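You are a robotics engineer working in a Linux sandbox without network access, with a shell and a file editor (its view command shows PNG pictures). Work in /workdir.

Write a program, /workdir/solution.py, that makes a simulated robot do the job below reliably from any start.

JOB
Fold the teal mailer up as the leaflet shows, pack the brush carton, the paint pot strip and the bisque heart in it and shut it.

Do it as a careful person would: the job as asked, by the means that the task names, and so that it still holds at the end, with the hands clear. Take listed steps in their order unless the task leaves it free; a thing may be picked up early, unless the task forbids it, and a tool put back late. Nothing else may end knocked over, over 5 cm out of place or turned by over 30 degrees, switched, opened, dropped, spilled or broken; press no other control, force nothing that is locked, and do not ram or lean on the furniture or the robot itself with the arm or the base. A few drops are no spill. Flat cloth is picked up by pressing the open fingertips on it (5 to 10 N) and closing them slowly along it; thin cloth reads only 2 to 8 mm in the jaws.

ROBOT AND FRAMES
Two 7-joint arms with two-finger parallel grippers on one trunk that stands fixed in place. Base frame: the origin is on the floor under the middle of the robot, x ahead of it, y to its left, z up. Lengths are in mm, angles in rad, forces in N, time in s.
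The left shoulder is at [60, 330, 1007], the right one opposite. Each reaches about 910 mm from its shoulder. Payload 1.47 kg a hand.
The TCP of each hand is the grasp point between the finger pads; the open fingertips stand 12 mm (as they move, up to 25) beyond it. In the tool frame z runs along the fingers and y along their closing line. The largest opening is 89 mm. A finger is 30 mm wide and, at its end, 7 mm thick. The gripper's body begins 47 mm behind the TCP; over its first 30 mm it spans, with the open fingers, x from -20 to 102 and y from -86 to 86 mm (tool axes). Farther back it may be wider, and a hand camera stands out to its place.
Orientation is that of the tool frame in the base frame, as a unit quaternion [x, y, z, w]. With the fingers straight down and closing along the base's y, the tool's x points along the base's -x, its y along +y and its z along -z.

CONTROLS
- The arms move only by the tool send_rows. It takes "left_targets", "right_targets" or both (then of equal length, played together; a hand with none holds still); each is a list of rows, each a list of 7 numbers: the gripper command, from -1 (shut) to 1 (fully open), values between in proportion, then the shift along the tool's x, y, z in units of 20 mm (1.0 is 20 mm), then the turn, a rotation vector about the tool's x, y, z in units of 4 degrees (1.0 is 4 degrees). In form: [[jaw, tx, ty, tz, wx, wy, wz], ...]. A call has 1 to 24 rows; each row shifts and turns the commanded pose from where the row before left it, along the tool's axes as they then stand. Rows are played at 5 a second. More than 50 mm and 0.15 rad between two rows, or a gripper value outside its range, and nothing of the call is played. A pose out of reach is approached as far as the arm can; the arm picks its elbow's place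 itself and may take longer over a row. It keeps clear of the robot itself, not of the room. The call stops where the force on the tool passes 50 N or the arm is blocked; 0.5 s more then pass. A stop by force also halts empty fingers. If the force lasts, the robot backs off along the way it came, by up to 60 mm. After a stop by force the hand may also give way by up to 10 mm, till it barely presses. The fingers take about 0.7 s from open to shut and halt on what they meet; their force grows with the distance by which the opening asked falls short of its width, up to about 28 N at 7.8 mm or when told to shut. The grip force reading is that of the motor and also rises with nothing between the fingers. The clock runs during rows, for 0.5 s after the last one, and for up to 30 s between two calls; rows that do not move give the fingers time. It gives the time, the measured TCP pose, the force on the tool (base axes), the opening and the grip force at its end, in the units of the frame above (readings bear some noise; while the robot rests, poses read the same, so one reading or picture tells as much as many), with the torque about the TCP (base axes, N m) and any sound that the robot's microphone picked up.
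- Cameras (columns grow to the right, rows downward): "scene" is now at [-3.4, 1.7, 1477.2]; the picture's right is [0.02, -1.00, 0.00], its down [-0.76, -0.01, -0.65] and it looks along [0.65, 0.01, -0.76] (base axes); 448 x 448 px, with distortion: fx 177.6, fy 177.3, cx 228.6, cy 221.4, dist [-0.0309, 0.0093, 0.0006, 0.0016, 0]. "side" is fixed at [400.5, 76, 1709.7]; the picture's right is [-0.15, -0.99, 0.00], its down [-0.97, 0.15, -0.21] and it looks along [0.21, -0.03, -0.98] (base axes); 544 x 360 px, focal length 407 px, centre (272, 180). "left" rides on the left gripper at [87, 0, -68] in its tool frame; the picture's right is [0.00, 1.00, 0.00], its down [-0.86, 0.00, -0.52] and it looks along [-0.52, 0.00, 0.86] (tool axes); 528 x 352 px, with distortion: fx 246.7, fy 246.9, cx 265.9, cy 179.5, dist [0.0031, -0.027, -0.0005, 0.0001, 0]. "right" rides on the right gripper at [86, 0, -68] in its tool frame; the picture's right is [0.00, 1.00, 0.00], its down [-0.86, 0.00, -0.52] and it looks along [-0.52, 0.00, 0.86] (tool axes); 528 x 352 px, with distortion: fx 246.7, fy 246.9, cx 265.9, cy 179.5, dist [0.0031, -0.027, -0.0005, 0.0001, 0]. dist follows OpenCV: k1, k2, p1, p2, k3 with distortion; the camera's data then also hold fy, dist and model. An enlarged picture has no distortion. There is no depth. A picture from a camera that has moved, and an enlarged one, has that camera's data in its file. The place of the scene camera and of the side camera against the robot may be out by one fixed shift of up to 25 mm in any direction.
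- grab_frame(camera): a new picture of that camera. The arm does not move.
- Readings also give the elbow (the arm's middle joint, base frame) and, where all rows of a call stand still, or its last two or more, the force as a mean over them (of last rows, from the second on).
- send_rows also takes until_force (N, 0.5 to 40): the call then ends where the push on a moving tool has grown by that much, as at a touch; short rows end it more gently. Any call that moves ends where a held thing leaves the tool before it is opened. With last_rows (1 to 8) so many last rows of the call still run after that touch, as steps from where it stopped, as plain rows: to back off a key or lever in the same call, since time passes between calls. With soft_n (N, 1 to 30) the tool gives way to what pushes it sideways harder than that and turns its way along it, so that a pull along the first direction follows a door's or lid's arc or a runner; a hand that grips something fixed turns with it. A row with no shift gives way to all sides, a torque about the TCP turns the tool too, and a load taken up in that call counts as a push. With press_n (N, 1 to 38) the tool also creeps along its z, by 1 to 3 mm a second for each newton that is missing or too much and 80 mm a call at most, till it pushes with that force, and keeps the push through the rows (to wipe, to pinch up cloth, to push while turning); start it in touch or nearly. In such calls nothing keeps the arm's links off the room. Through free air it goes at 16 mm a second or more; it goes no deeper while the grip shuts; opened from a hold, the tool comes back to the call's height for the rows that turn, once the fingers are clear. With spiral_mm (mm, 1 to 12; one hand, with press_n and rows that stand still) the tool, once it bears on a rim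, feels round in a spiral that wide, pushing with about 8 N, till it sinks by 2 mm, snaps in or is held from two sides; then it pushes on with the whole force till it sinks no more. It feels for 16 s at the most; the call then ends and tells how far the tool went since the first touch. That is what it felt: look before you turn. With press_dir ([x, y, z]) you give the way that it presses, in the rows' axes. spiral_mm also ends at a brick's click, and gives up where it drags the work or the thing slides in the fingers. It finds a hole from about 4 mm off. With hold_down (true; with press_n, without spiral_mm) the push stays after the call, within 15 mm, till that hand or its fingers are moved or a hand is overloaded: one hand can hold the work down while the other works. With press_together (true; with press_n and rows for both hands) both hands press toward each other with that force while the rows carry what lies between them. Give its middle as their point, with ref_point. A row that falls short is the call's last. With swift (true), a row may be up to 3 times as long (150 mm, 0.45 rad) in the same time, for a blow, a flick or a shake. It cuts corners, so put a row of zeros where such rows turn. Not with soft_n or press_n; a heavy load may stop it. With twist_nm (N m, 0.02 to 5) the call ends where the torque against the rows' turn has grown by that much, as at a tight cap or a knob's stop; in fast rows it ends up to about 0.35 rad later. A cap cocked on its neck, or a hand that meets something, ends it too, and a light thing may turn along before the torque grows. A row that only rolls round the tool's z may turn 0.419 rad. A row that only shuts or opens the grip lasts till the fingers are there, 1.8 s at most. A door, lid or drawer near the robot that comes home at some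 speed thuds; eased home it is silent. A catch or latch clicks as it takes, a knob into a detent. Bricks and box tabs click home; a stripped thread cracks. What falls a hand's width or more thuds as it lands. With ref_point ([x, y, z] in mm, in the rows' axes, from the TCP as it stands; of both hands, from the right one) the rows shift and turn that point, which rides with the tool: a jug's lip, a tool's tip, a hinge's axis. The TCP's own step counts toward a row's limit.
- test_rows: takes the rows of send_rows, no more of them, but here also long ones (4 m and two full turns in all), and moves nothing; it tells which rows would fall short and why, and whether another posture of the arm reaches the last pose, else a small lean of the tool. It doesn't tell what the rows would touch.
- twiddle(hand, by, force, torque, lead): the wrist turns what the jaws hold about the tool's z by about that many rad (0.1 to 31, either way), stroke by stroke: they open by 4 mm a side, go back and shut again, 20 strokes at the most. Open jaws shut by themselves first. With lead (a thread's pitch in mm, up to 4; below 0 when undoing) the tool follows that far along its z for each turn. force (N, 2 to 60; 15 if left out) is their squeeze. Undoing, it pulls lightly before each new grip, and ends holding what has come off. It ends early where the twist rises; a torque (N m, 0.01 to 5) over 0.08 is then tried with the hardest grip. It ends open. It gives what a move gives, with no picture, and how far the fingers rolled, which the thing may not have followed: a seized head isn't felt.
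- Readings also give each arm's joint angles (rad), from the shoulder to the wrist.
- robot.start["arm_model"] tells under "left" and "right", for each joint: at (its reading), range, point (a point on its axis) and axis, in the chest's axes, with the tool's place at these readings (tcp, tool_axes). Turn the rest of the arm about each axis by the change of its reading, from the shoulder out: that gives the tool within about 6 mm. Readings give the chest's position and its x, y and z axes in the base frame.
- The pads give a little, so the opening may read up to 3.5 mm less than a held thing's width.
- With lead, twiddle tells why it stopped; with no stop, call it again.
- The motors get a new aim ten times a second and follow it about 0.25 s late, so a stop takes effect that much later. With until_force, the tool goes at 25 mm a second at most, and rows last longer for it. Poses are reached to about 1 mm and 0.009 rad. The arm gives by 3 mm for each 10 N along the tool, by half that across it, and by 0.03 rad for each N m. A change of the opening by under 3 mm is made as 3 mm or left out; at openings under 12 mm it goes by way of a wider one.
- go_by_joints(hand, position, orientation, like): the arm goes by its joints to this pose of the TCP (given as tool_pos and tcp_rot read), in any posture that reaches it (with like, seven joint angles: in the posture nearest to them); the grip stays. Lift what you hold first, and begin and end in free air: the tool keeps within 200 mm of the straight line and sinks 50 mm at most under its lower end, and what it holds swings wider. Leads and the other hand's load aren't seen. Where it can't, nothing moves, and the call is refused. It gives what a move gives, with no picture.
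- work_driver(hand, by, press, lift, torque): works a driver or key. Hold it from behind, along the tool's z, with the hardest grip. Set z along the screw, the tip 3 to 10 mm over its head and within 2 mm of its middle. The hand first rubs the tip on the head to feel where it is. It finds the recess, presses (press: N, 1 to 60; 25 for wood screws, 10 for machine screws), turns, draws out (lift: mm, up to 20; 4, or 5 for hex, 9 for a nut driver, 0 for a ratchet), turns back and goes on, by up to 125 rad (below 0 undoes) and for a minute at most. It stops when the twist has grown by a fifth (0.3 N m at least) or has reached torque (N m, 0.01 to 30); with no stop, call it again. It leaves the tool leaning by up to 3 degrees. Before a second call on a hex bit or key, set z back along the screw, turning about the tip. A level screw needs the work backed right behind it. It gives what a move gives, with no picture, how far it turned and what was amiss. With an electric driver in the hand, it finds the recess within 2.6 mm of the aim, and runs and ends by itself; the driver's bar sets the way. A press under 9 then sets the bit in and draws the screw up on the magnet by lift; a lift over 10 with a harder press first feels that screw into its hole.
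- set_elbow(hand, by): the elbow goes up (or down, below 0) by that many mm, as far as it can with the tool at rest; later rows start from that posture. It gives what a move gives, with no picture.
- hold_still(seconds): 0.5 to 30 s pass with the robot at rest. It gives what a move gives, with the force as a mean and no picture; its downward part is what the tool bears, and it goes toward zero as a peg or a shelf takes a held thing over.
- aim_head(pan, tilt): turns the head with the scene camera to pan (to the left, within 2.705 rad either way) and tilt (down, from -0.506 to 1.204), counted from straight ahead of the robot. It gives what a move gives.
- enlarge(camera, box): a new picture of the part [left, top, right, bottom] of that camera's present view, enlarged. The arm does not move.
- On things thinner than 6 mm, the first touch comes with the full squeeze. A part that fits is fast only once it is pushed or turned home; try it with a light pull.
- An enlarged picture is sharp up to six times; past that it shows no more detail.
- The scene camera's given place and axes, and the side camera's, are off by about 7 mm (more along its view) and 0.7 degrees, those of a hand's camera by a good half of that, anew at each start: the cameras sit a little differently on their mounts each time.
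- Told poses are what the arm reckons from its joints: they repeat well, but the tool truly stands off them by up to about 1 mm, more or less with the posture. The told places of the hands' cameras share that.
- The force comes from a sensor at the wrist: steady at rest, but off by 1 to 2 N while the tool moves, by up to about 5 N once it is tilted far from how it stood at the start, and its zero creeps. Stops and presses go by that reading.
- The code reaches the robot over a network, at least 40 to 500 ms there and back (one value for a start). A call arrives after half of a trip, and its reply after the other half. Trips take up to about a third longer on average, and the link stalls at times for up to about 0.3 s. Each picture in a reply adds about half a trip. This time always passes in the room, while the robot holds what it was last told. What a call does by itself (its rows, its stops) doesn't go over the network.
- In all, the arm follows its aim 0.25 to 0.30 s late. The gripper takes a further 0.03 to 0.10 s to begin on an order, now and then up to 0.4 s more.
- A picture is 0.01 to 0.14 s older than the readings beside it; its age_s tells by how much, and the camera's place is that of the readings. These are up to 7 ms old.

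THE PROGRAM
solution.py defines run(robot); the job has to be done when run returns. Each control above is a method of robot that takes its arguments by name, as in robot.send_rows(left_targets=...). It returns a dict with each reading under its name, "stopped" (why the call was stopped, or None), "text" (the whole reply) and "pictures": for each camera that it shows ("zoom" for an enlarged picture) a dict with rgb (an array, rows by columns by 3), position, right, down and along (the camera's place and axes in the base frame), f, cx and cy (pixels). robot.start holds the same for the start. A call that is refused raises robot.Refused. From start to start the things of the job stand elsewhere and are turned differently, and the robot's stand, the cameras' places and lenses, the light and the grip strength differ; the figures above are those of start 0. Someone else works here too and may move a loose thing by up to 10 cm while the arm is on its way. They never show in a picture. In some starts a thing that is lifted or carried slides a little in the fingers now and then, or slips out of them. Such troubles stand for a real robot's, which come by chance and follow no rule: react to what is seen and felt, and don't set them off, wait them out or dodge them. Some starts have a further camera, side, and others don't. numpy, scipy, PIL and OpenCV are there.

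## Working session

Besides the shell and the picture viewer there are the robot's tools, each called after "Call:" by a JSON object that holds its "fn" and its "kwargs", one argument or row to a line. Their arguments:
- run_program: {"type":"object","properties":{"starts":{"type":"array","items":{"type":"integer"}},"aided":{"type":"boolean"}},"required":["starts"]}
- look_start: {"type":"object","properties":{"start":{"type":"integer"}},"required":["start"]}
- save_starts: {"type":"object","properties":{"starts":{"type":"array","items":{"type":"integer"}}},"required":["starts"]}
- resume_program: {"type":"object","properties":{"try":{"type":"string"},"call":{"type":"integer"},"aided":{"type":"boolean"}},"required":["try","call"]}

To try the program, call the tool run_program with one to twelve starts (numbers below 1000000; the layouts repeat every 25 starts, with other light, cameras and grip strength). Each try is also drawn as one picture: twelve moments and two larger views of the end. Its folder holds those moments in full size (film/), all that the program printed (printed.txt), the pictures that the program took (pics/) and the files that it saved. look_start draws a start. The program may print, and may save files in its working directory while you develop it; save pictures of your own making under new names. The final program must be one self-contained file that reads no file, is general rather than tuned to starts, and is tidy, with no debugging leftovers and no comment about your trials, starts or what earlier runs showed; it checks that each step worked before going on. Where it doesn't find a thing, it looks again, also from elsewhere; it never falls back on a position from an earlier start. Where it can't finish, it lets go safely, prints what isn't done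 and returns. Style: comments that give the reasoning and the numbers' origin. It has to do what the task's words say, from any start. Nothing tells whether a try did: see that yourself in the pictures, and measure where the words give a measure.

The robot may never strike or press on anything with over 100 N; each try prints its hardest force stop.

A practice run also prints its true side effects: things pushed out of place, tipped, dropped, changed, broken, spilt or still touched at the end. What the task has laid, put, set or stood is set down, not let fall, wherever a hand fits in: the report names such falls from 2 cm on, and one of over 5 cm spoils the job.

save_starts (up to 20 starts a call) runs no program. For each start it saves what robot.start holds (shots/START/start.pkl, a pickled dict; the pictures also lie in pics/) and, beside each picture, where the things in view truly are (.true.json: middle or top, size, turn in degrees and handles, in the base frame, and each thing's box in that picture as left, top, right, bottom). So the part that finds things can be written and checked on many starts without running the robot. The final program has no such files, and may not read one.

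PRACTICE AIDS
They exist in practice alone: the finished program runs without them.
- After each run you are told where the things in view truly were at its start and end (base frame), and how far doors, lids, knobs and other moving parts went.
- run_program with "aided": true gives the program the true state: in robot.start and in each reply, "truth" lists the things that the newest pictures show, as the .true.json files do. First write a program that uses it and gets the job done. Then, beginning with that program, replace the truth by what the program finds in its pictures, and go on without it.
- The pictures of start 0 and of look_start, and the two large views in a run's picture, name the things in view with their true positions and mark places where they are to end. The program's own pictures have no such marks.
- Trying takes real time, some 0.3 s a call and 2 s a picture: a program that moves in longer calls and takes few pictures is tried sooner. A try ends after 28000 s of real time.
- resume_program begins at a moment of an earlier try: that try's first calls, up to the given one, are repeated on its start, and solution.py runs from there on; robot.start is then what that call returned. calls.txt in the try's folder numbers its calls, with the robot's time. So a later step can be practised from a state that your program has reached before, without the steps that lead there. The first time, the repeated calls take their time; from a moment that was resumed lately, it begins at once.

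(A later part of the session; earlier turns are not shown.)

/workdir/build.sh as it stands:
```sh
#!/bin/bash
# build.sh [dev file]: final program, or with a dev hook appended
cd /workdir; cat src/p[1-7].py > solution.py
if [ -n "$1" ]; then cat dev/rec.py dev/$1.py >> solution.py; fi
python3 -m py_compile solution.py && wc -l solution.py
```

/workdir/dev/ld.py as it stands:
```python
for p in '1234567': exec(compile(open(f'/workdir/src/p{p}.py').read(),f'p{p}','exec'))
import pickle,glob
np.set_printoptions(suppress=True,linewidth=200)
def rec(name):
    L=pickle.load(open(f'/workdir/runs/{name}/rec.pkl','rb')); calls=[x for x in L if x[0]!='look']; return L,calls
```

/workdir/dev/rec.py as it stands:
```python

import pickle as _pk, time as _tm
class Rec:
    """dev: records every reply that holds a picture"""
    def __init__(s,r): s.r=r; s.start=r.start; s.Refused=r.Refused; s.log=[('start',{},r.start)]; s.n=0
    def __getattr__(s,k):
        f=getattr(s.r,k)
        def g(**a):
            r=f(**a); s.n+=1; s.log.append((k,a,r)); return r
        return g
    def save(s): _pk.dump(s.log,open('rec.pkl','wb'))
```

View /workdir/runs/066_start214/film.png

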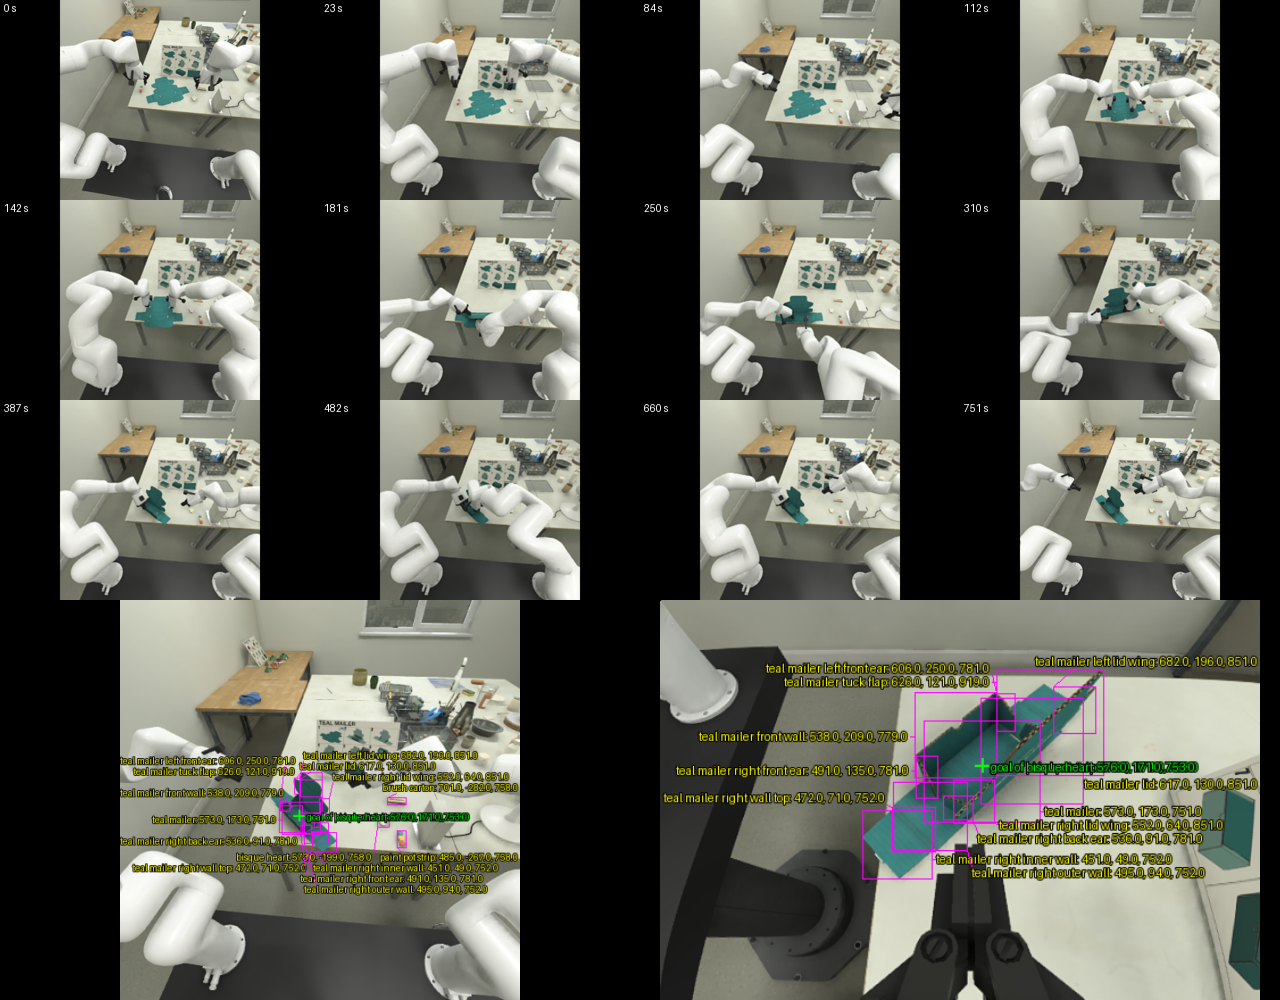

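```bash
cd /workdir && grep -n "def " src/p5.py && sed -n '/def take_box/,$p' src/p5.py
```

```text
13:    def __init__(self, robot):
22:    def survey(self):
38:    def views(self, margin):
47:    def look(self, expected=()):
59:    def stage(self, x, room, yaw, least_y=85):
64:    def rest(self, hand):
71:    def look_from_rest(self, expected):
76:    def is_at(self, frame, along, across, turn):
80:    def retreat(self):
99:    def fly(self, pose, swivel=EASY_SWIVEL):
104:    def go_home(self):
120:def pushing(hinge, flat, upright, angle, radius, spin, lx, ly):
129:def on_back(angle, radius, y, *attitude):
133:def on_front(angle, radius, y, *attitude):
137:def edge_stage(job):
142:def touch_down(hand):
152:def drag_by_notches(job, goal):
173:def drag_by_pressing(job, goal):
192:def slide_to_edge(job):
219:def lift_back_wall(job):
250:def set_back_wall(job):
272:def lift_front_wall(job):
292:def set_front_wall(job):
313:def take_box(job, hand):
330:def let_box_go(job, hand):
337:def bring_box(job, holder, goal):
352:def work_depth(job):
357:def side_stage(job, hand):
369:def come_low(job, hand):
379:def fold_front_ear(job, hand):
392:def fold_back_ear(job, hand):
397:    def jaws(inner, outer, y):
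424:def raise_side_wall(hand):
426:    def under(angle, radius, lean):
437:def latch_side_wall(hand):
457:def fold_side_wall(job, hand):
459:    def jaws(inner, outer):
def take_box(job, hand):
    """Grip the front wall from above, leaning in its plane. That sets it upright, too."""
    if hand.other.holds:
        job.rest(hand)
        let_box_go(job, hand.other)
        job.look()
    hand.go(Pose(-60, 150, 130))  # round the wing
    hand.steer(25 if hand is job.left else -5, Pose(-55, 55, 120, 450, 0, 27, 36))
    hand.go(Pose(x=-49, z=100))
    hand.go(Pose(-47, 28, 44 if job.put_in else 17))  # above the things, once they are in
    hand.go(Pose(w=0), step=10)
    if not 1 < hand.width < 6:
        raise Failed(f"the front wall is not in the jaws; they read {hand.width:.1f} mm")
    hand.holds = MAILER
    job.box["front"] = 90


def let_box_go(job, hand):
    hand.holds = None
    hand.go(Pose(w=30))
    hand.go(Pose(y=60, z=115), Pose(-65, 150, 130))
    job.rest(hand)


def bring_box(job, holder, goal):
    """The holder slides the box to a place and keeps it there."""
    if holder.holds and job.is_at(goal, 12, 12, 4):
        return
    if not holder.holds:
        if holder is job.right and wrap(job.box["yaw"]) < -30:  # further round than that wrist rolls
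            bring_box(job, job.left, goal)
        take_box(job, holder)
    job.rest(holder.other)
    job.bot.sweep(goal, [holder], step=12, turn=4)
    job.box.update(goal._asdict())
    job.rest(holder.other)
    job.look()


def work_depth(job):
    """Well behind the table's edge, and far enough out for the wrists to lie low beside the box."""
    return max(job.table.front + 110, 570)


def side_stage(job, hand):
    """Where a hand works on its side of the box, lying nearly flat. That side is turned towards
    the robot, more so on the right, where the forearm has to pass in front of the post."""
    return job.stage(work_depth(job), *((415, 20) if hand is job.left else (490, -43, 170)))


# Nearly flat, camera up: the fingers' broad sides lie level and the gripper clears the table.
FLAT = (270, 0, 68)
LOW = Pose(-20, 145, 40, *FLAT, 0)
EAR_Z = 21  # half way up the part of an ear that has its full length


def come_low(job, hand):
    """Get ready for the ears on a hand's side, while the other hand holds the box."""
    bring_box(job, hand.other, side_stage(job, hand))
    if hand.pose.z > BESIDE.z / 2:
        job.rest(hand)
        # With the elbow further in, the wrist would graze the table; further out, the right forearm the post.
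        hand.steer(60 if hand is job.left else 40, LOW._replace(y=170, z=100))
    hand.go(LOW)


def fold_front_ear(job, hand):
    """A fingertip goes round the ear's crease and presses it back against the front wall."""
    come_low(job, hand)
    way = [pushing(np.array([-WALL_X - 1, EAR_Y, EAR_Z]), Y, X, angle, radius, *FLAT)
           for angle, radius in ((45, 30), (65, 29), (90, 23), (112, 22), (145, 32), (172, 36))]
    hand.go(Pose(-72, 135, EAR_Z), Pose(y=109))
    hand.go(Pose(x=-55), *way, step=8)
    job.bot.wait(2)
    hand.go(*way[-2:0:-1], step=15)
    hand.go(Pose(y=135), LOW)
    job.look({f"{hand.name} front ear": 90})


def fold_back_ear(job, hand):
    """Nothing holds the back wall, so the jaws open on the way: one finger stays behind the wall,
    the other takes the ear round, and at last they pinch the two together."""
    come_low(job, hand)

    def jaws(inner, outer, y):
        return Pose((inner + outer) / 2, y, EAR_Z, *FLAT, outer - inner)

    hand.go(Pose(0, 140, 24), Pose(80, 134, EAR_Z), Pose(85, 109))
    hand.go(Pose(55, 109), Pose(32, 111), step=8)  # far out on the ear, or it wedges against the side wall
    hand.go(Pose(18, 102), Pose(14, 94), Pose(21, 93.5), step=8)
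    # Keeping towards the wall lifts the ear's corner over the slot in the floor.
    hand.go(jaws(22, 59, 92), jaws(26, 59, 86), jaws(29, 58, 76), step=8)
    hand.go(jaws(32, 51, 68), jaws(34, 49, 54), step=8)
    hand.go(jaws(44, 44, 54), step=20)
    job.bot.wait(0.5)
    hand.go(jaws(33, 49, 54), step=20)
    hand.go(jaws(30, 49, 70), jaws(26, 49.5, 92), step=12)
    hand.go(Pose(y=134), Pose(w=0), LOW)
    job.look({f"{hand.name} back ear": 92})


# (Y, Z) of the inner and the outer fingertip while the inner wall is rolled over the ears.
# The outer one stays on the outer wall; the inner one keeps to the inner wall's outside.
ROLL = (((53, 78), (85.5, 46)), ((45, 60), (85, 42)), ((47, 43), (85, 36)),
        ((54, 28), (85, 28)), ((56, 19), (85.5, 19)), ((67, 19), (85, 19)))
# The ways into that: from a straight wall that stands up, and from a rolled one that has sprung back.
FROM_STRAIGHT = (((88, 92), (117, 51)), ((66, 91), (93, 50)))
FROM_ROLLED = (((135, 88), (178, 26)), ((85, 88), (128, 26)), ((70, 90), (107, 34)), ((63, 88), (92, 43)))
SIDE_X = -8  # a little forward of the middle, so that the gripper's body clears the lid


def raise_side_wall(hand):
    """The holder tips the box, so that a fingertip gets under the flat wall's end and can stand it up."""
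    def under(angle, radius, lean):
        return pushing(np.array([SIDE_X, SIDE_Y, CARD / 2]), Y, Z, angle, radius, 180, 0, lean)

    holder, held = hand.other, hand.other.pose
    hand.go(Pose(y=225, z=30, ly=52))
    holder.go(swung(held, SIDE_Y * Y, -X, 14), step=5, turn=3)  # lifts the wall's end by 68 mm
    hand.go(Pose(y=176, z=18), step=15)
    hand.bot.move({holder: [held], hand: [under(25, 100, 52)]}, step=5, turn=2)
    hand.go(under(45, 98, 54), under(60, 96, 55), under(75, 95, 55), under(88, 94, 55), step=8)


def latch_side_wall(hand):
    """Pinch the rolled wall, so that its tab stands over the slot, and push it down into that."""
    hand.go(Pose(y=80, w=0), step=30)
    hand.bot.wait(0.5)
    rocks = 0
    while hand.width > 12:  # more than three layers of card: the tab is stuck on the floor
        if (rocks := rocks + 1) > 3:
            raise Failed(f"the side wall doesn't close; the jaws read {hand.width:.1f} mm")
        hand.go(Pose(ly=10), Pose(ly=0), Pose(), turn=2.5)  # rocking, the inner finger lifts it on
    # Pinched, the wall can't slide down. So the inner finger alone wipes it down, 3 mm into its way.
    inside = hand.true_pose.y - hand.width / 2
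    hand.go(Pose(y=inside + 15, w=24), step=4)
    hand.go(Pose(z=9), step=2)
    hand.go(Pose(y=inside + 5), step=5)
    hand.go(Pose(z=78))
    hand.go(Pose(0, 79, 68, w=0))
    for force in (6, 10):  # on the wall's top, till the tab clicks
        hand.go(Pose(z=45), step=2, until_force=force)


def fold_side_wall(job, hand):
    """Raise the side wall, roll it over the ears and press its tab into the slot."""
    def jaws(inner, outer):
        (y, z), (dy, dz) = np.add(inner, outer) / 2, np.subtract(outer, inner)
        return Pose(SIDE_X, y, z, 180, 0, np.degrees(np.arctan2(-dz, dy)), np.hypot(dy, dz))

    wall, top, inner, *ears = (f"{hand.name} {part}" for part in ("wall", "top", "inner", "front ear", "back ear"))
    if job.box[wall] < 70:  # it has come out of its slot, if it was in
        job.latched.discard(hand)
    bring_box(job, hand.other, side_stage(job, hand))
    if job.box["back"] < 81 and job.box[top] < 30 and not job.latched:
        fold_back_ear(job, hand)  # sets the wall upright; where that leans, its ear keeps the tab out of the slot
    job.rest(hand)
    hand.steer(70 if hand is job.left else 35)
    hand.go(Pose(SIDE_X, 215, 100, 180, 0, 45, 0))
    if job.box[top] > 30:
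        way_in = FROM_ROLLED
        hand.go(jaws(*way_in[0]))
    else:
        way_in = FROM_STRAIGHT
        raise_side_wall(hand)
    job.box.update({wall: 50, top: 57, inner: 57})  # where they spring back to, unless the tab latches
    clicks = job.bot.clicks
    for fingertips in way_in + ROLL:
        hand.go(jaws(*fingertips), step=5, turn=4)
    latch_side_wall(hand)
    hand.go(Pose(x=-10, z=110), Pose(-20, 150, 130))
    job.rest(hand)
    if job.bot.clicks > clicks:
        job.latched.add(hand)
    if hand in job.latched:
        job.box.update(dict.fromkeys((wall, top, inner, *ears), 90))
    job.look({wall: job.box[wall]})
```

```bash
cd /workdir; cat dev/watch.py; cat dev/calls.py
```

```text
# ---- dev hook: print fit against truth
TRUTH={}
TN={'front':'front wall','back':'back wall','lid':'lid','flap':'tuck flap'}
for _s in('left','right'): TN.update({f'{_s} front ear':f'{_s} front ear',f'{_s} back ear':f'{_s} back ear',f'{_s} wall':f'{_s} outer wall',f'{_s} top':f'{_s} wall top',f'{_s} inner':f'{_s} inner wall',f'{_s} wing':f'{_s} lid wing'})
SH=lambda n:''.join(w[0] for w in n.split())+('g' if 'wing' in n else '') if ' ' in n else {'front':'F','back':'B','lid':'L','flap':'T'}[n]
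def tell(job,misf=None):
    rec=job.bot.robot; T={}
    for k,a,r in rec.log[-4:]:
        if k in('grab_frame','enlarge'): T.update({t['name']:t for t in r.get('truth',[])})
    b=job.box; out=f"    [{rec.n} t={job.bot.reply['time']:.0f}] ({b['x']:.0f},{b['y']:.0f},{b['yaw']:.1f})"
    if 'teal mailer' in T:
        m=T['teal mailer']; e=frame_of(b).to_local([*m['centre'][:2],0]); out+=f" err({-e[0]:.1f},{-e[1]:.1f},{wrap(b['yaw']-m['yaw']-90):.1f})"
    for n in TN:
        t=T.get('teal mailer '+TN[n]); v=t and t.get('now')
        if abs(b[n])>7 or (v is not None and abs(v)>7): out+=f" {SH(n)}={b[n]:.0f}"+(f"/{v:.0f}" if v is not None else '')
    print(out,'mf',misf,flush=True)
_MF=[]
_misfit=misfit
def misfit(box,views):
    v=_misfit(box,views); _MF.append(round(float(v),2)); return v
_look=Job.look
def look(job,expected=()):
    rec=job.bot.robot; rec.log.append(('look',dict(box=dict(job.box),expected=dict(expected),mounts={k:v.copy() for k,v in job.eyes.mounts.items()},who=__import__('sys')._getframe(1).f_code.co_name),{}))
    _MF.clear(); t=_tm.process_time(); _look(job,expected); tell(job,(_MF,round(_tm.process_time()-t,1)))
Job.look=look
_survey=Job.survey
def survey(job):
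    _survey(job); tell(job,_MF); t=job.table; print('    table',round(t.z,1),round(t.front),round(t.left),round(t.right),{k.name[:5]:np.round([v.x,v.y,v.yaw]).tolist() for k,v in job.places.items()})
Job.survey=survey
_fetch=fetch
def fetch(job,thing,plan):
    print(f'    [{job.bot.robot.n}] fetch',thing.name,plan.hand.name,plan.grip,plan.action.__name__,np.round(plan.goal).tolist(),'z',round(plan.way[0].z)); return _fetch(job,thing,plan)
_play=Bot.play
def play(bot,hands,legs,step,turn,options):
    stop,left=_play(bot,hands,legs,step,turn,options)
    if stop and 'as was asked' not in stop: print(f'    [{bot.robot.n}] STOP',stop[:200])
    return stop,left
Bot.play=play
_run=run; _print=print; _LOG=[]
def print(*a,**k):
    s=' '.join(map(str,a)); _LOG.append(s)
    if s.startswith(('  st','Not','The')): _print(s[:160])
def run(robot):
    robot=Rec(robot)
    try: _run(robot)
    finally: open('log.txt','w').write('\n'.join(_LOG)+'\n'); robot.save()
import sys
exec(open('/workdir/dev/ld.py').read())
def show(name,a,b,side='left',fr=None):
    L,C=rec(name)
    last=None
    # frame: latest look box after index
    idx=0; frames={}
    n=0; box=None
    for k,aa,r in L:
        if k=='look': box=aa['box']; continue
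        frames[n]=box; n+=1
    for i in range(a,b):
        k,aa,r=C[i]
        if k in('grab_frame','enlarge'): continue
        f=fr or frame_of(frames[i])
        s=1 if side=='left' else -1
        w=r[f'{side}_grip_width']; ax=Rotation.from_quat(r[f'{side}_tcp_rot']).as_matrix()
        p=Pose(*(np.array(r[f'{side}_tool_pos'])+ax[:,2]*tip_length(w)),*attitude(ax,180+f.yaw if s>0 else 180+f.yaw),w)
        p=mirrored(f.pose_to_local(p),s)
        F=np.array(r[f'{side}_force'])@rotation(Z,f.yaw); F[1]*=s
        o='right' if side=='left' else 'left'
        Fo=np.array(r[f'{o}_force'])@rotation(Z,f.yaw); Fo[1]*=s
        who=''.join(x[0] for x in('left','right') if f'{x}_targets' in aa); nr=len(aa.get('left_targets') or aa.get('right_targets') or [])
        h=re.search('heard[^\n]*',r['text'])
        print(i,k[:4],who,nr,{x:v for x,v in aa.items() if 'targets' not in x and x not in('position','orientation','like')} or '',np.round(p,1).tolist(),'F',np.round(F,1).tolist(),'Fo',np.round(Fo).tolist(),'g',r[f'{side}_gripper_force'],(r['stopped'] or '')[:40],h[0] if h else '')
if __name__=='__main__':
    a=sys.argv; show(a[1],int(a[2]),int(a[3]),a[4] if len(a)>4 else 'left', Frame(*map(float,a[5].split(','))) if len(a)>5 else None)
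```

```bash
cd /workdir; cat src/p7.py; sed -n 1,118p src/p5.py; ls runs/066_start214/film runs/066_start214/pics | head -120
```

```text
# ---------------------------------------------------------------------- the lid

WALL_HEIGHT, LID_LENGTH = LID_X - WALL_X, FLAP_X - LID_X
WING_Z = 37  # from the lid's crease; a wing is long here, and a hand that lies flat clears the side wall


def lid_crease(box):
    c, s = cos_sin(box["back"])
    return np.array([WALL_X + WALL_HEIGHT * c, 0, CARD / 2 + WALL_HEIGHT * s])


def on_lid(box, *pose):
    """A pose that is given from the crease of an upright lid, for the lid as it stands."""
    pose = swung(Pose(*pose), 0 * X, Y, 90 - box["back"] - box["lid"])
    return Pose(*(pose[:3] + lid_crease(box)), *pose[3:])


def clamp_lid(box, hand):
    """Grip the flat tuck flap over its corner. Askew, the pads span 50 mm of its width, and so bear
    twice the 0.5 N m with which the push on a wing twists the box."""
    grip = on_lid(box, 0, 15, LID_LENGTH - 2, 270, 0, 50, 0)
    above = backed(opened(grip, OPEN), 75)
    hand.go(above._replace(y=170), above)
    hand.go(opened(grip, OPEN), step=25)
    hand.go(grip, step=15)
    if not 1 < hand.width < 6:
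        raise Failed(f"the tuck flap is not in the jaws; they read {hand.width:.1f} mm")


def unclamp_lid(hand):
    hand.go(opened(hand.pose, 30), step=30)
    hand.go(backed(hand.pose, 90), Pose(y=150, w=0))


def pinch_wing(box, hand):
    """One finger takes the wing round; the other goes behind the lid, and they pinch the two together."""
    def outside(angle, radius):
        return on_lid(box, *pushing(np.array([0, WING_Y, WING_Z]), Y, -X, angle, radius, *FLAT))

    def jaws(inner, outer, y):
        return on_lid(box, (inner + outer) / 2, y, WING_Z, *FLAT, outer - inner)

    hand.go(on_lid(box, 30, 145, WING_Z + 12, *FLAT, 0), on_lid(box, 30, 101, WING_Z + 8, *FLAT, 0))
    hand.go(on_lid(box, 0, 101, WING_Z + 8, *FLAT, 0), outside(45, 24), step=8)
    hand.go(outside(70, 25), outside(88, 26), step=8)
    hand.go(jaws(-26, 8, 80), step=8)
    hand.go(jaws(-23, 6, 64), step=6)
    hand.go(jaws(-14, 5, 52), step=6)
    hand.go(jaws(-1.5, -1.5, 50), step=20)
    hand.bot.wait(0.5)
    if not 5 < hand.width < 11:  # two layers of card and the bend between them
        raise Failed(f"the wing is not pinched to the lid; the jaws read {hand.width:.1f} mm")


def let_wing_go(box, hand):
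    """Only the finger on the wing moves at first; the other would drag the box."""
    hand.go(on_lid(box, -27, 50, WING_Z, *FLAT, 58), step=20)
    hand.go(on_lid(box, -24, 135, WING_Z + 30, *FLAT, 58), Pose(y=165, ly=50, w=0), step=20)


def crease_flap(box, hand):
    """The tuck flap is only folded to 110: it should still spring against the front wall, to hold the lid.
    It is pushed near the hand that holds the lid, so as not to twist the lid out of that."""
    tilt = box["back"] + box["lid"] - 90
    attitude = (450, tilt - 5, 15)
    way = [on_lid(box, *pushing(np.array([0, -15, LID_LENGTH]), Z, -X, angle, radius, *attitude))
           for angle, radius in ((45, 26), (70, 30), (90, 32), (110, 32))]
    hand.go(on_lid(box, 0, 170, LID_LENGTH + 80, 330, tilt, 30, 0), on_lid(box, 42, -15, LID_LENGTH + 90, *attitude, 0),
            on_lid(box, 42, -15, LID_LENGTH + 30, *attitude, 0))
    hand.go(on_lid(box, 5, -15, LID_LENGTH + 30, *attitude, 0), way[0], step=8)
    hand.go(*way[1:], step=8)
    hand.bot.wait(0.5)
    hand.go(*way[-2::-1], step=15)
    hand.go(on_lid(box, -10, -15, LID_LENGTH + 80, *attitude, 0))
    hand.go(on_lid(box, -40, 170, LID_LENGTH + 90, 450, tilt, 20, 0))


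def fold_wing(job, hand, with_flap):
    """One hand always holds the lid, so that its own crease stays straight."""
    job.look()
    square_box(job)
    box, holder = job.box, hand.other
    # The right elbow is kept high, for that forearm has to pass over the post.
    hand.steer(EASY_SWIVEL if hand is job.left else 15, on_lid(box, 10, 190, WING_Z + 80, 270, 0, 50, 0))
    clamp_lid(box, holder)
    pinch_wing(box, hand)
    if with_flap:
        unclamp_lid(holder)
        crease_flap(box, holder)
        let_wing_go(box, hand)
    else:
        let_wing_go(box, hand)
        unclamp_lid(holder)
    job.look_from_rest({f"{hand.name} wing": 102, "flap": 52} if with_flap else {f"{hand.name} wing": 92})


def hold_box_down(hand):
    """Press on the top of a side wall."""
    hand.go(Pose(-10, 190, 140, 450, 0, 20, 0), Pose(0, 105, 100, 450, 0, 13))
    hand.press_on(Pose(0, 93.5, 66), 25)


def ease_wing(job, hand):
    """A wing that was pinched for long leans inwards. From under the tuck flap, a finger bends it back."""
    outside, before = Pose(-60, 150, 150, 360, -30, 20, 0), Pose(-50, 35, 145, 360, -45, 0)
    hold_box_down(hand.other)
    hand.go(outside, before, Pose(15, 35, 100))
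    hand.go(Pose(y=76), step=8)
    job.bot.wait(0.5)
    hand.go(Pose(y=35), step=15)
    hand.go(before, outside)
    hand.other.lift_off()
    hand.other.go(Pose(y=170, z=140))
    job.look_from_rest({f"{hand.name} wing": 92})


def shut_lid(job):
    """The right hand holds the box down by a side wall. The left one pushes the lid over with its
    outer finger, while its inner finger curls the tuck flap in behind the front wall."""
    left, right = job.hands
    square_box(job)
    if job.box["right wing"] > 97 and job.box["lid"] < 15:
        ease_wing(job, right)
    left.go(Pose(-60, 170, 170, 450, 0, 10, 0))
    left.steer(0, Pose(-80, 25, 120, 450, -5, 5))
    hold_box_down(right)
    # The flap needs the box's place to 2 mm along X, and the press may have shifted it: feel the front wall.
    left.go(Pose(-76, 25, 48), Pose(-70, 25, 35, 450, -8, 0))
    if not left.go(Pose(x=-52), step=1.5, until_force=2):
        raise Failed("the front wall is not where it was seen")
    shift = left.true_pose.x + 13.5 + WALL_X + CARD / 2  # the finger's back is 13.5 from the fingertips' middle
    job.bot.frame = Frame(*job.bot.frame.to_base(shift * X), job.bot.frame.yaw)
    crease = lid_crease(job.box)[::2]  # from here on points are (X, Z)

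    def along(slope):
        c, s = cos_sin(slope)
        return np.array([-c, s])

    def on_top(slope, radius):
        return crease + radius * along(slope) + CARD / 2 * along(slope + 90)

    def on_flap(slope, angle, radius):
        return crease + LID_LENGTH * along(slope) + radius * along(slope - angle) + CARD / 2 * along(slope - angle + 90)

    def jaws(outer, inner):
        (x, z), (dx, dz) = (outer + inner) / 2, outer - inner
        return Pose(x, 0, z, 450, np.degrees(np.arctan2(-dz, dx)), 0, np.hypot(dx, dz))

    def outer_only(outer, lean, w):
        return jaws(outer, outer + w * along(lean))

    slowly = dict(step=5, turn=4)
    left.go(Pose(x=-75), Pose(-60, 5, 225), Pose(crease[0] - 30, 0, 220, 450, 0, 0, 85))
    left.go(outer_only(on_top(95, 70) + (9, 0), 0, 85))
    left.go(*(outer_only(on_top(slope, 70), lean, 85) for slope, lean in ((90, 2), (72, 14), (55, 27))), **slowly)
    # The flap's tip has to pass the front wall's top on its inside, so it is curled to 120 meanwhile.
    for slope, angle, on_flap_at, on_lid_at in ((55, 45, 35, 70), (55, 70, 35, 70), (53, 92, 35, 68), (49, 110, 35, 64),
                                                (43, 121, 35, 60), (32, 123, 34, 52), (23, 114, 23, 46)):
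        left.go(jaws(on_top(slope, on_lid_at), on_flap(slope, angle, on_flap_at)), **slowly)
    left.go(outer_only(on_top(22, 46), 0, 62), **slowly)
    left.go(outer_only(on_top(14, 56), 10, 62), outer_only(on_top(5, 70), 14, 62), **slowly)
    left.go(outer_only(on_top(-3, 70), 14, 62), **slowly)
    job.bot.wait(DWELL)
    left.go(Pose(z=120), step=8)
    right.lift_off()
    job.bot.both(Pose(0, 170, 140, 450, 0, 10, 0))
    job.bot.wait(DWELL)  # a lid that doesn't hold has crept up by then
    job.look_from_rest({"lid": 90, "flap": 88})


# ---------------------------------------------------------------- the whole job

# A step is done when its creases stand at their least angles and its check holds.
Step = namedtuple("Step", "what action creases check attempts", defaults=({}, lambda: True, 4))


def steps(job):
    yield Step("find the mailer and the things", job.survey, check=lambda: job.table, attempts=3)
    yield Step("make room for the work", partial(clear_the_way, job), check=lambda: not in_the_way(job), attempts=6)
    yield Step("lift the back wall", partial(lift_back_wall, job), {"back": 45})
    yield Step("fold the back wall up", partial(set_back_wall, job), {"back": 78})
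    yield Step("lift the front wall", partial(lift_front_wall, job), {"front": 35})
    yield Step("fold the front wall up", partial(set_front_wall, job), {"front": 72})
    for hand in job.hands:
        for end, action in (("front", fold_front_ear), ("back", fold_back_ear)):
            ear = f"{hand.name} {end} ear"
            yield Step(f"fold the {ear} in", partial(action, job, hand), {ear: 87})
    for hand in job.hands[::-1]:
        wall = f"{hand.name} wall"
        yield Step(f"roll the {wall} over", partial(fold_side_wall, job, hand), {wall: 82},
                   partial(job.latched.__contains__, hand))
    for thing in THINGS:
        yield Step(f"pack the {thing.name}", partial(pack, job, thing),
                   check=partial(job.packed.__contains__, thing), attempts=7)
    yield Step("fold the left wing in", partial(fold_wing, job, job.left, False), {"left wing": 80})
    yield Step("fold the right wing and the tuck flap in", partial(fold_wing, job, job.right, True),
               {"right wing": 80, "flap": 35})
    yield Step("shut the lid", partial(shut_lid, job), {"lid": 84})


def achieve(job, step):
    """Repeat a step till its result is seen. Before each new attempt the hands get clear, and look."""
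    def done():
        return all(job.box[name] >= least for name, least in step.creases.items()) and step.check()

    for number in range(step.attempts):
        try:
            if number:
                job.retreat()
                if job.table:
                    job.look({name: job.box[name] for name in step.creases})
            if not done():
                step.action()
            if done():
                return True
        except Failed as failure:
            print(f"  starting over, as {failure}")
    return False


def run(robot):
    job = Job(robot)
    to_do = list(steps(job))
    while to_do:
        print(to_do[0].what)
        if not achieve(job, to_do[0]):
            with suppress(Failed):
                job.retreat()
            print("Not done:", "; ".join(step.what for step in to_do))
            return
        del to_do[0]
    print("The mailer is folded, packed and shut.")


# -------------------------------------------------------------- the job's state

# A free hand's places, out of the way, with its camera on the box.
BESIDE = Pose(-20, 190, 110, 270, 0, 45, 0)
HOME = Pose(-20, 200, FLY_HEIGHT, 270, 0, 55, 0)


class Job:
    """What is known of the scene, and the means to keep that up to date."""

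    def __init__(self, robot):
        self.bot = Bot(robot)
        self.eyes = Eyes(self.bot)
        self.left, self.right = self.hands = self.bot.hands
        self.box = self.table = None
        self.places = {}  # where the things lie that have been seen and aren't packed yet
        self.put_in, self.packed = set(), set()  # set down in the box; known to have stayed there
        self.latched = set()  # the hands on whose side the wall's tab has clicked home

    def survey(self):
        views = [self.eyes.view(camera, self.bot.robot.start["pictures"][camera]) for camera in self.eyes.mounts]
        for _ in range(3):
            self.box = locate_blank(self.bot, self.eyes, views)
            views = calibrate(self.bot, self.eyes, self.box)
            if views:
                break
            self.eyes = Eyes(self.bot)
        else:
            raise Failed("the pictures of the mailer don't agree")
        self.bot.frame = frame_of(self.box)
        middle = np.array([np.mean(Table.X_RANGE), self.box["y"], self.box["z"]])
        found = {thing: find_thing(thing, views, middle, 480) for thing in THINGS}
        self.places = {thing: place for thing, place in found.items() if place}
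        self.table = Table(views, self.box, self.places)

    def views(self, margin):
        corners = np.vstack(MAILER.surfaces(self.box)[0])
        middle = (corners.min(0) + corners.max(0)) / 2
        views = [self.eyes.zoom(middle, np.linalg.norm(corners - middle, axis=1).max() + margin),
                 self.eyes.grab("left"), self.eyes.grab("right")]
        for view in views:
            self.table.blot(view)
        return views

    def look(self, expected=()):
        """Measure the box anew. `expected` holds the angles that the last step should have left."""
        self.box.update(expected)
        before, views = dict(self.box), self.views(margin=20)
        track(self.box, views, list(expected))
        if misfit(self.box, views) > 2.5:  # it was moved, or a crease is far from where it should be
            self.box.update(before)
            views = self.views(margin=130)
            relocate(self.box, views)
            track(self.box, views, [*expected, *(name for name in ("back", "front") if self.box[name] > 20)])
        self.bot.frame = frame_of(self.box)

    def stage(self, x, room, yaw, least_y=85):
        """A place for the box with that much room on its right. It stays left of the robot's
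        middle, or the right wrist would come too near the arm's own base in low strokes."""
        return Frame(x, max(least_y, self.table.right + room), self.table.z, yaw)

    def rest(self, hand):
        """A free hand goes beside the box, square to the robot; that is in reach however the box is turned."""
        if hand.pose.z < BESIDE.z - 20:
            hand.go(Pose(y=170, z=BESIDE.z))
        square = self.bot.frame._replace(yaw=0)
        hand.steer(EASY_SWIVEL, hand.to_own(square.pose_to_base(mirrored(BESIDE, hand.side))))

    def look_from_rest(self, expected):
        for hand in self.hands:
            self.rest(hand)
        self.look(expected)

    def is_at(self, frame, along, across, turn):
        x, y, _ = frame.to_local(frame_of(self.box)[:3])
        return abs(x) < along and abs(y) < across and abs(wrap(self.box["yaw"] - frame.yaw)) < turn

    def retreat(self):
        """Let go, back out the way the fingers point and go home, as far as each of these can be done."""
        low = [hand for hand in self.hands if hand.true_pose.z < FLY_HEIGHT - 10]
        for hand in sorted(low, key=lambda hand: bool(hand.holds or hand.presses)):  # the holder last
            with suppress(Failed):
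                if hand.presses:
                    hand.lift_off()
                hand.sync()
                if hand.holds in THINGS and hand.width > hand.aim.w + 2:
                    hand.set_down()
            with suppress(Failed):
                hand.holds = None
                if hand.width > hand.aim.w + 1:  # something is between the jaws
                    hand.go(opened(hand.pose, min(OPEN, hand.width + 14)), step=OPEN)
                hand.go(backed(hand.pose, 90), step=15)
            with suppress(Failed):
                hand.go(Pose(z=max(hand.pose.z, FLY_HEIGHT)))
        self.go_home()

    def fly(self, pose, swivel=EASY_SWIVEL):
        for hand in sorted(self.hands, key=lambda hand: hand.pose.y):  # the one in the other's way first
            hand.fly(pose, swivel)
        self.bot.both(Pose())  # a move by joints leaves the jaws as they were

    def go_home(self):
        if self.box:
            self.bot.frame = frame_of(self.box)._replace(yaw=0)
            self.fly(HOME)
            self.bot.frame = frame_of(self.box)


# ---------------------------------------------------------- front and back wall

# The corners of the shut fingertips in the tool's axes, from their middle.
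FINGERTIPS = np.array([(x * a, y * b, z) for a, b, z in ((15, 7, 0), (10, 15, -10)) for x in (-1, 1) for y in (-1, 1)])
# Card springs back to about 0.55 of the angle at which it was held for some seconds (0.5 after
# one second). So a crease that is to stand at 90 is folded to 150 or more and held there.
DWELL = 5

runs/066_start214/film:
00_0s.png
01_23s.png
02_84s.png
03_112s.png
04_142s.png
05_181s.png
06_250s.png
07_310s.png
08_387s.png
09_482s.png
10_660s.png
11_751s.png

runs/066_start214/pics:
000_left.json
000_left.png
000_right.json
000_right.png
000_scene.json
000_scene.png
000_side.json
000_side.png
002_scene.json
002_scene.png
006_left.json
006_left.png
007_right.json
007_right.png
011_left.json
011_left.png
012_right.json
012_right.png
016_left.json
016_left.png
017_right.json
017_right.png
018_zoom.json
018_zoom.png
019_zoom.json
019_zoom.png
024_left.json
024_left.png
030_left.json
030_left.png
044_left.json
044_left.png
055_zoom.json
055_zoom.png
056_left.json
056_left.png
057_right.json
057_right.png
068_zoom.json
068_zoom.png
069_left.json
069_left.png
070_right.json
070_right.png
078_zoom.json
078_zoom.png
079_left.json
079_left.png
080_right.json
080_right.png
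090_zoom.json
090_zoom.png
091_left.json
091_left.png
092_right.json
092_right.png
120_zoom.json
120_zoom.png
121_left.json
121_left.png
122_right.json
122_right.png
133_zoom.json
133_zoom.png
134_left.json
134_left.png
135_right.json
135_right.png
155_zoom.json
155_zoom.png
156_left.json
156_left.png
157_right.json
157_right.png
174_zoom.json
174_zoom.png
175_left.json
175_left.png
176_right.json
176_right.png
190_zoom.json
190_zoom.png
191_left.json
191_left.png
192_right.json
192_right.png
204_zoom.json
204_zoom.png
205_left.json
205_left.png
206_right.json
206_right.png
219_zoom.json
219_zoom.png
220_left.json
220_left.png
221_right.json
221_right.png
234_zoom.json
234_zoom.png
235_left.json
235_left.png
236_right.json
236_right.png
251_zoom.json
```

```bash
cd /workdir && ./build.sh watch && md5sum solution.py
```

```text
2121 solution.py
a387552657af698b4bc2cc938465d71a  solution.py
```

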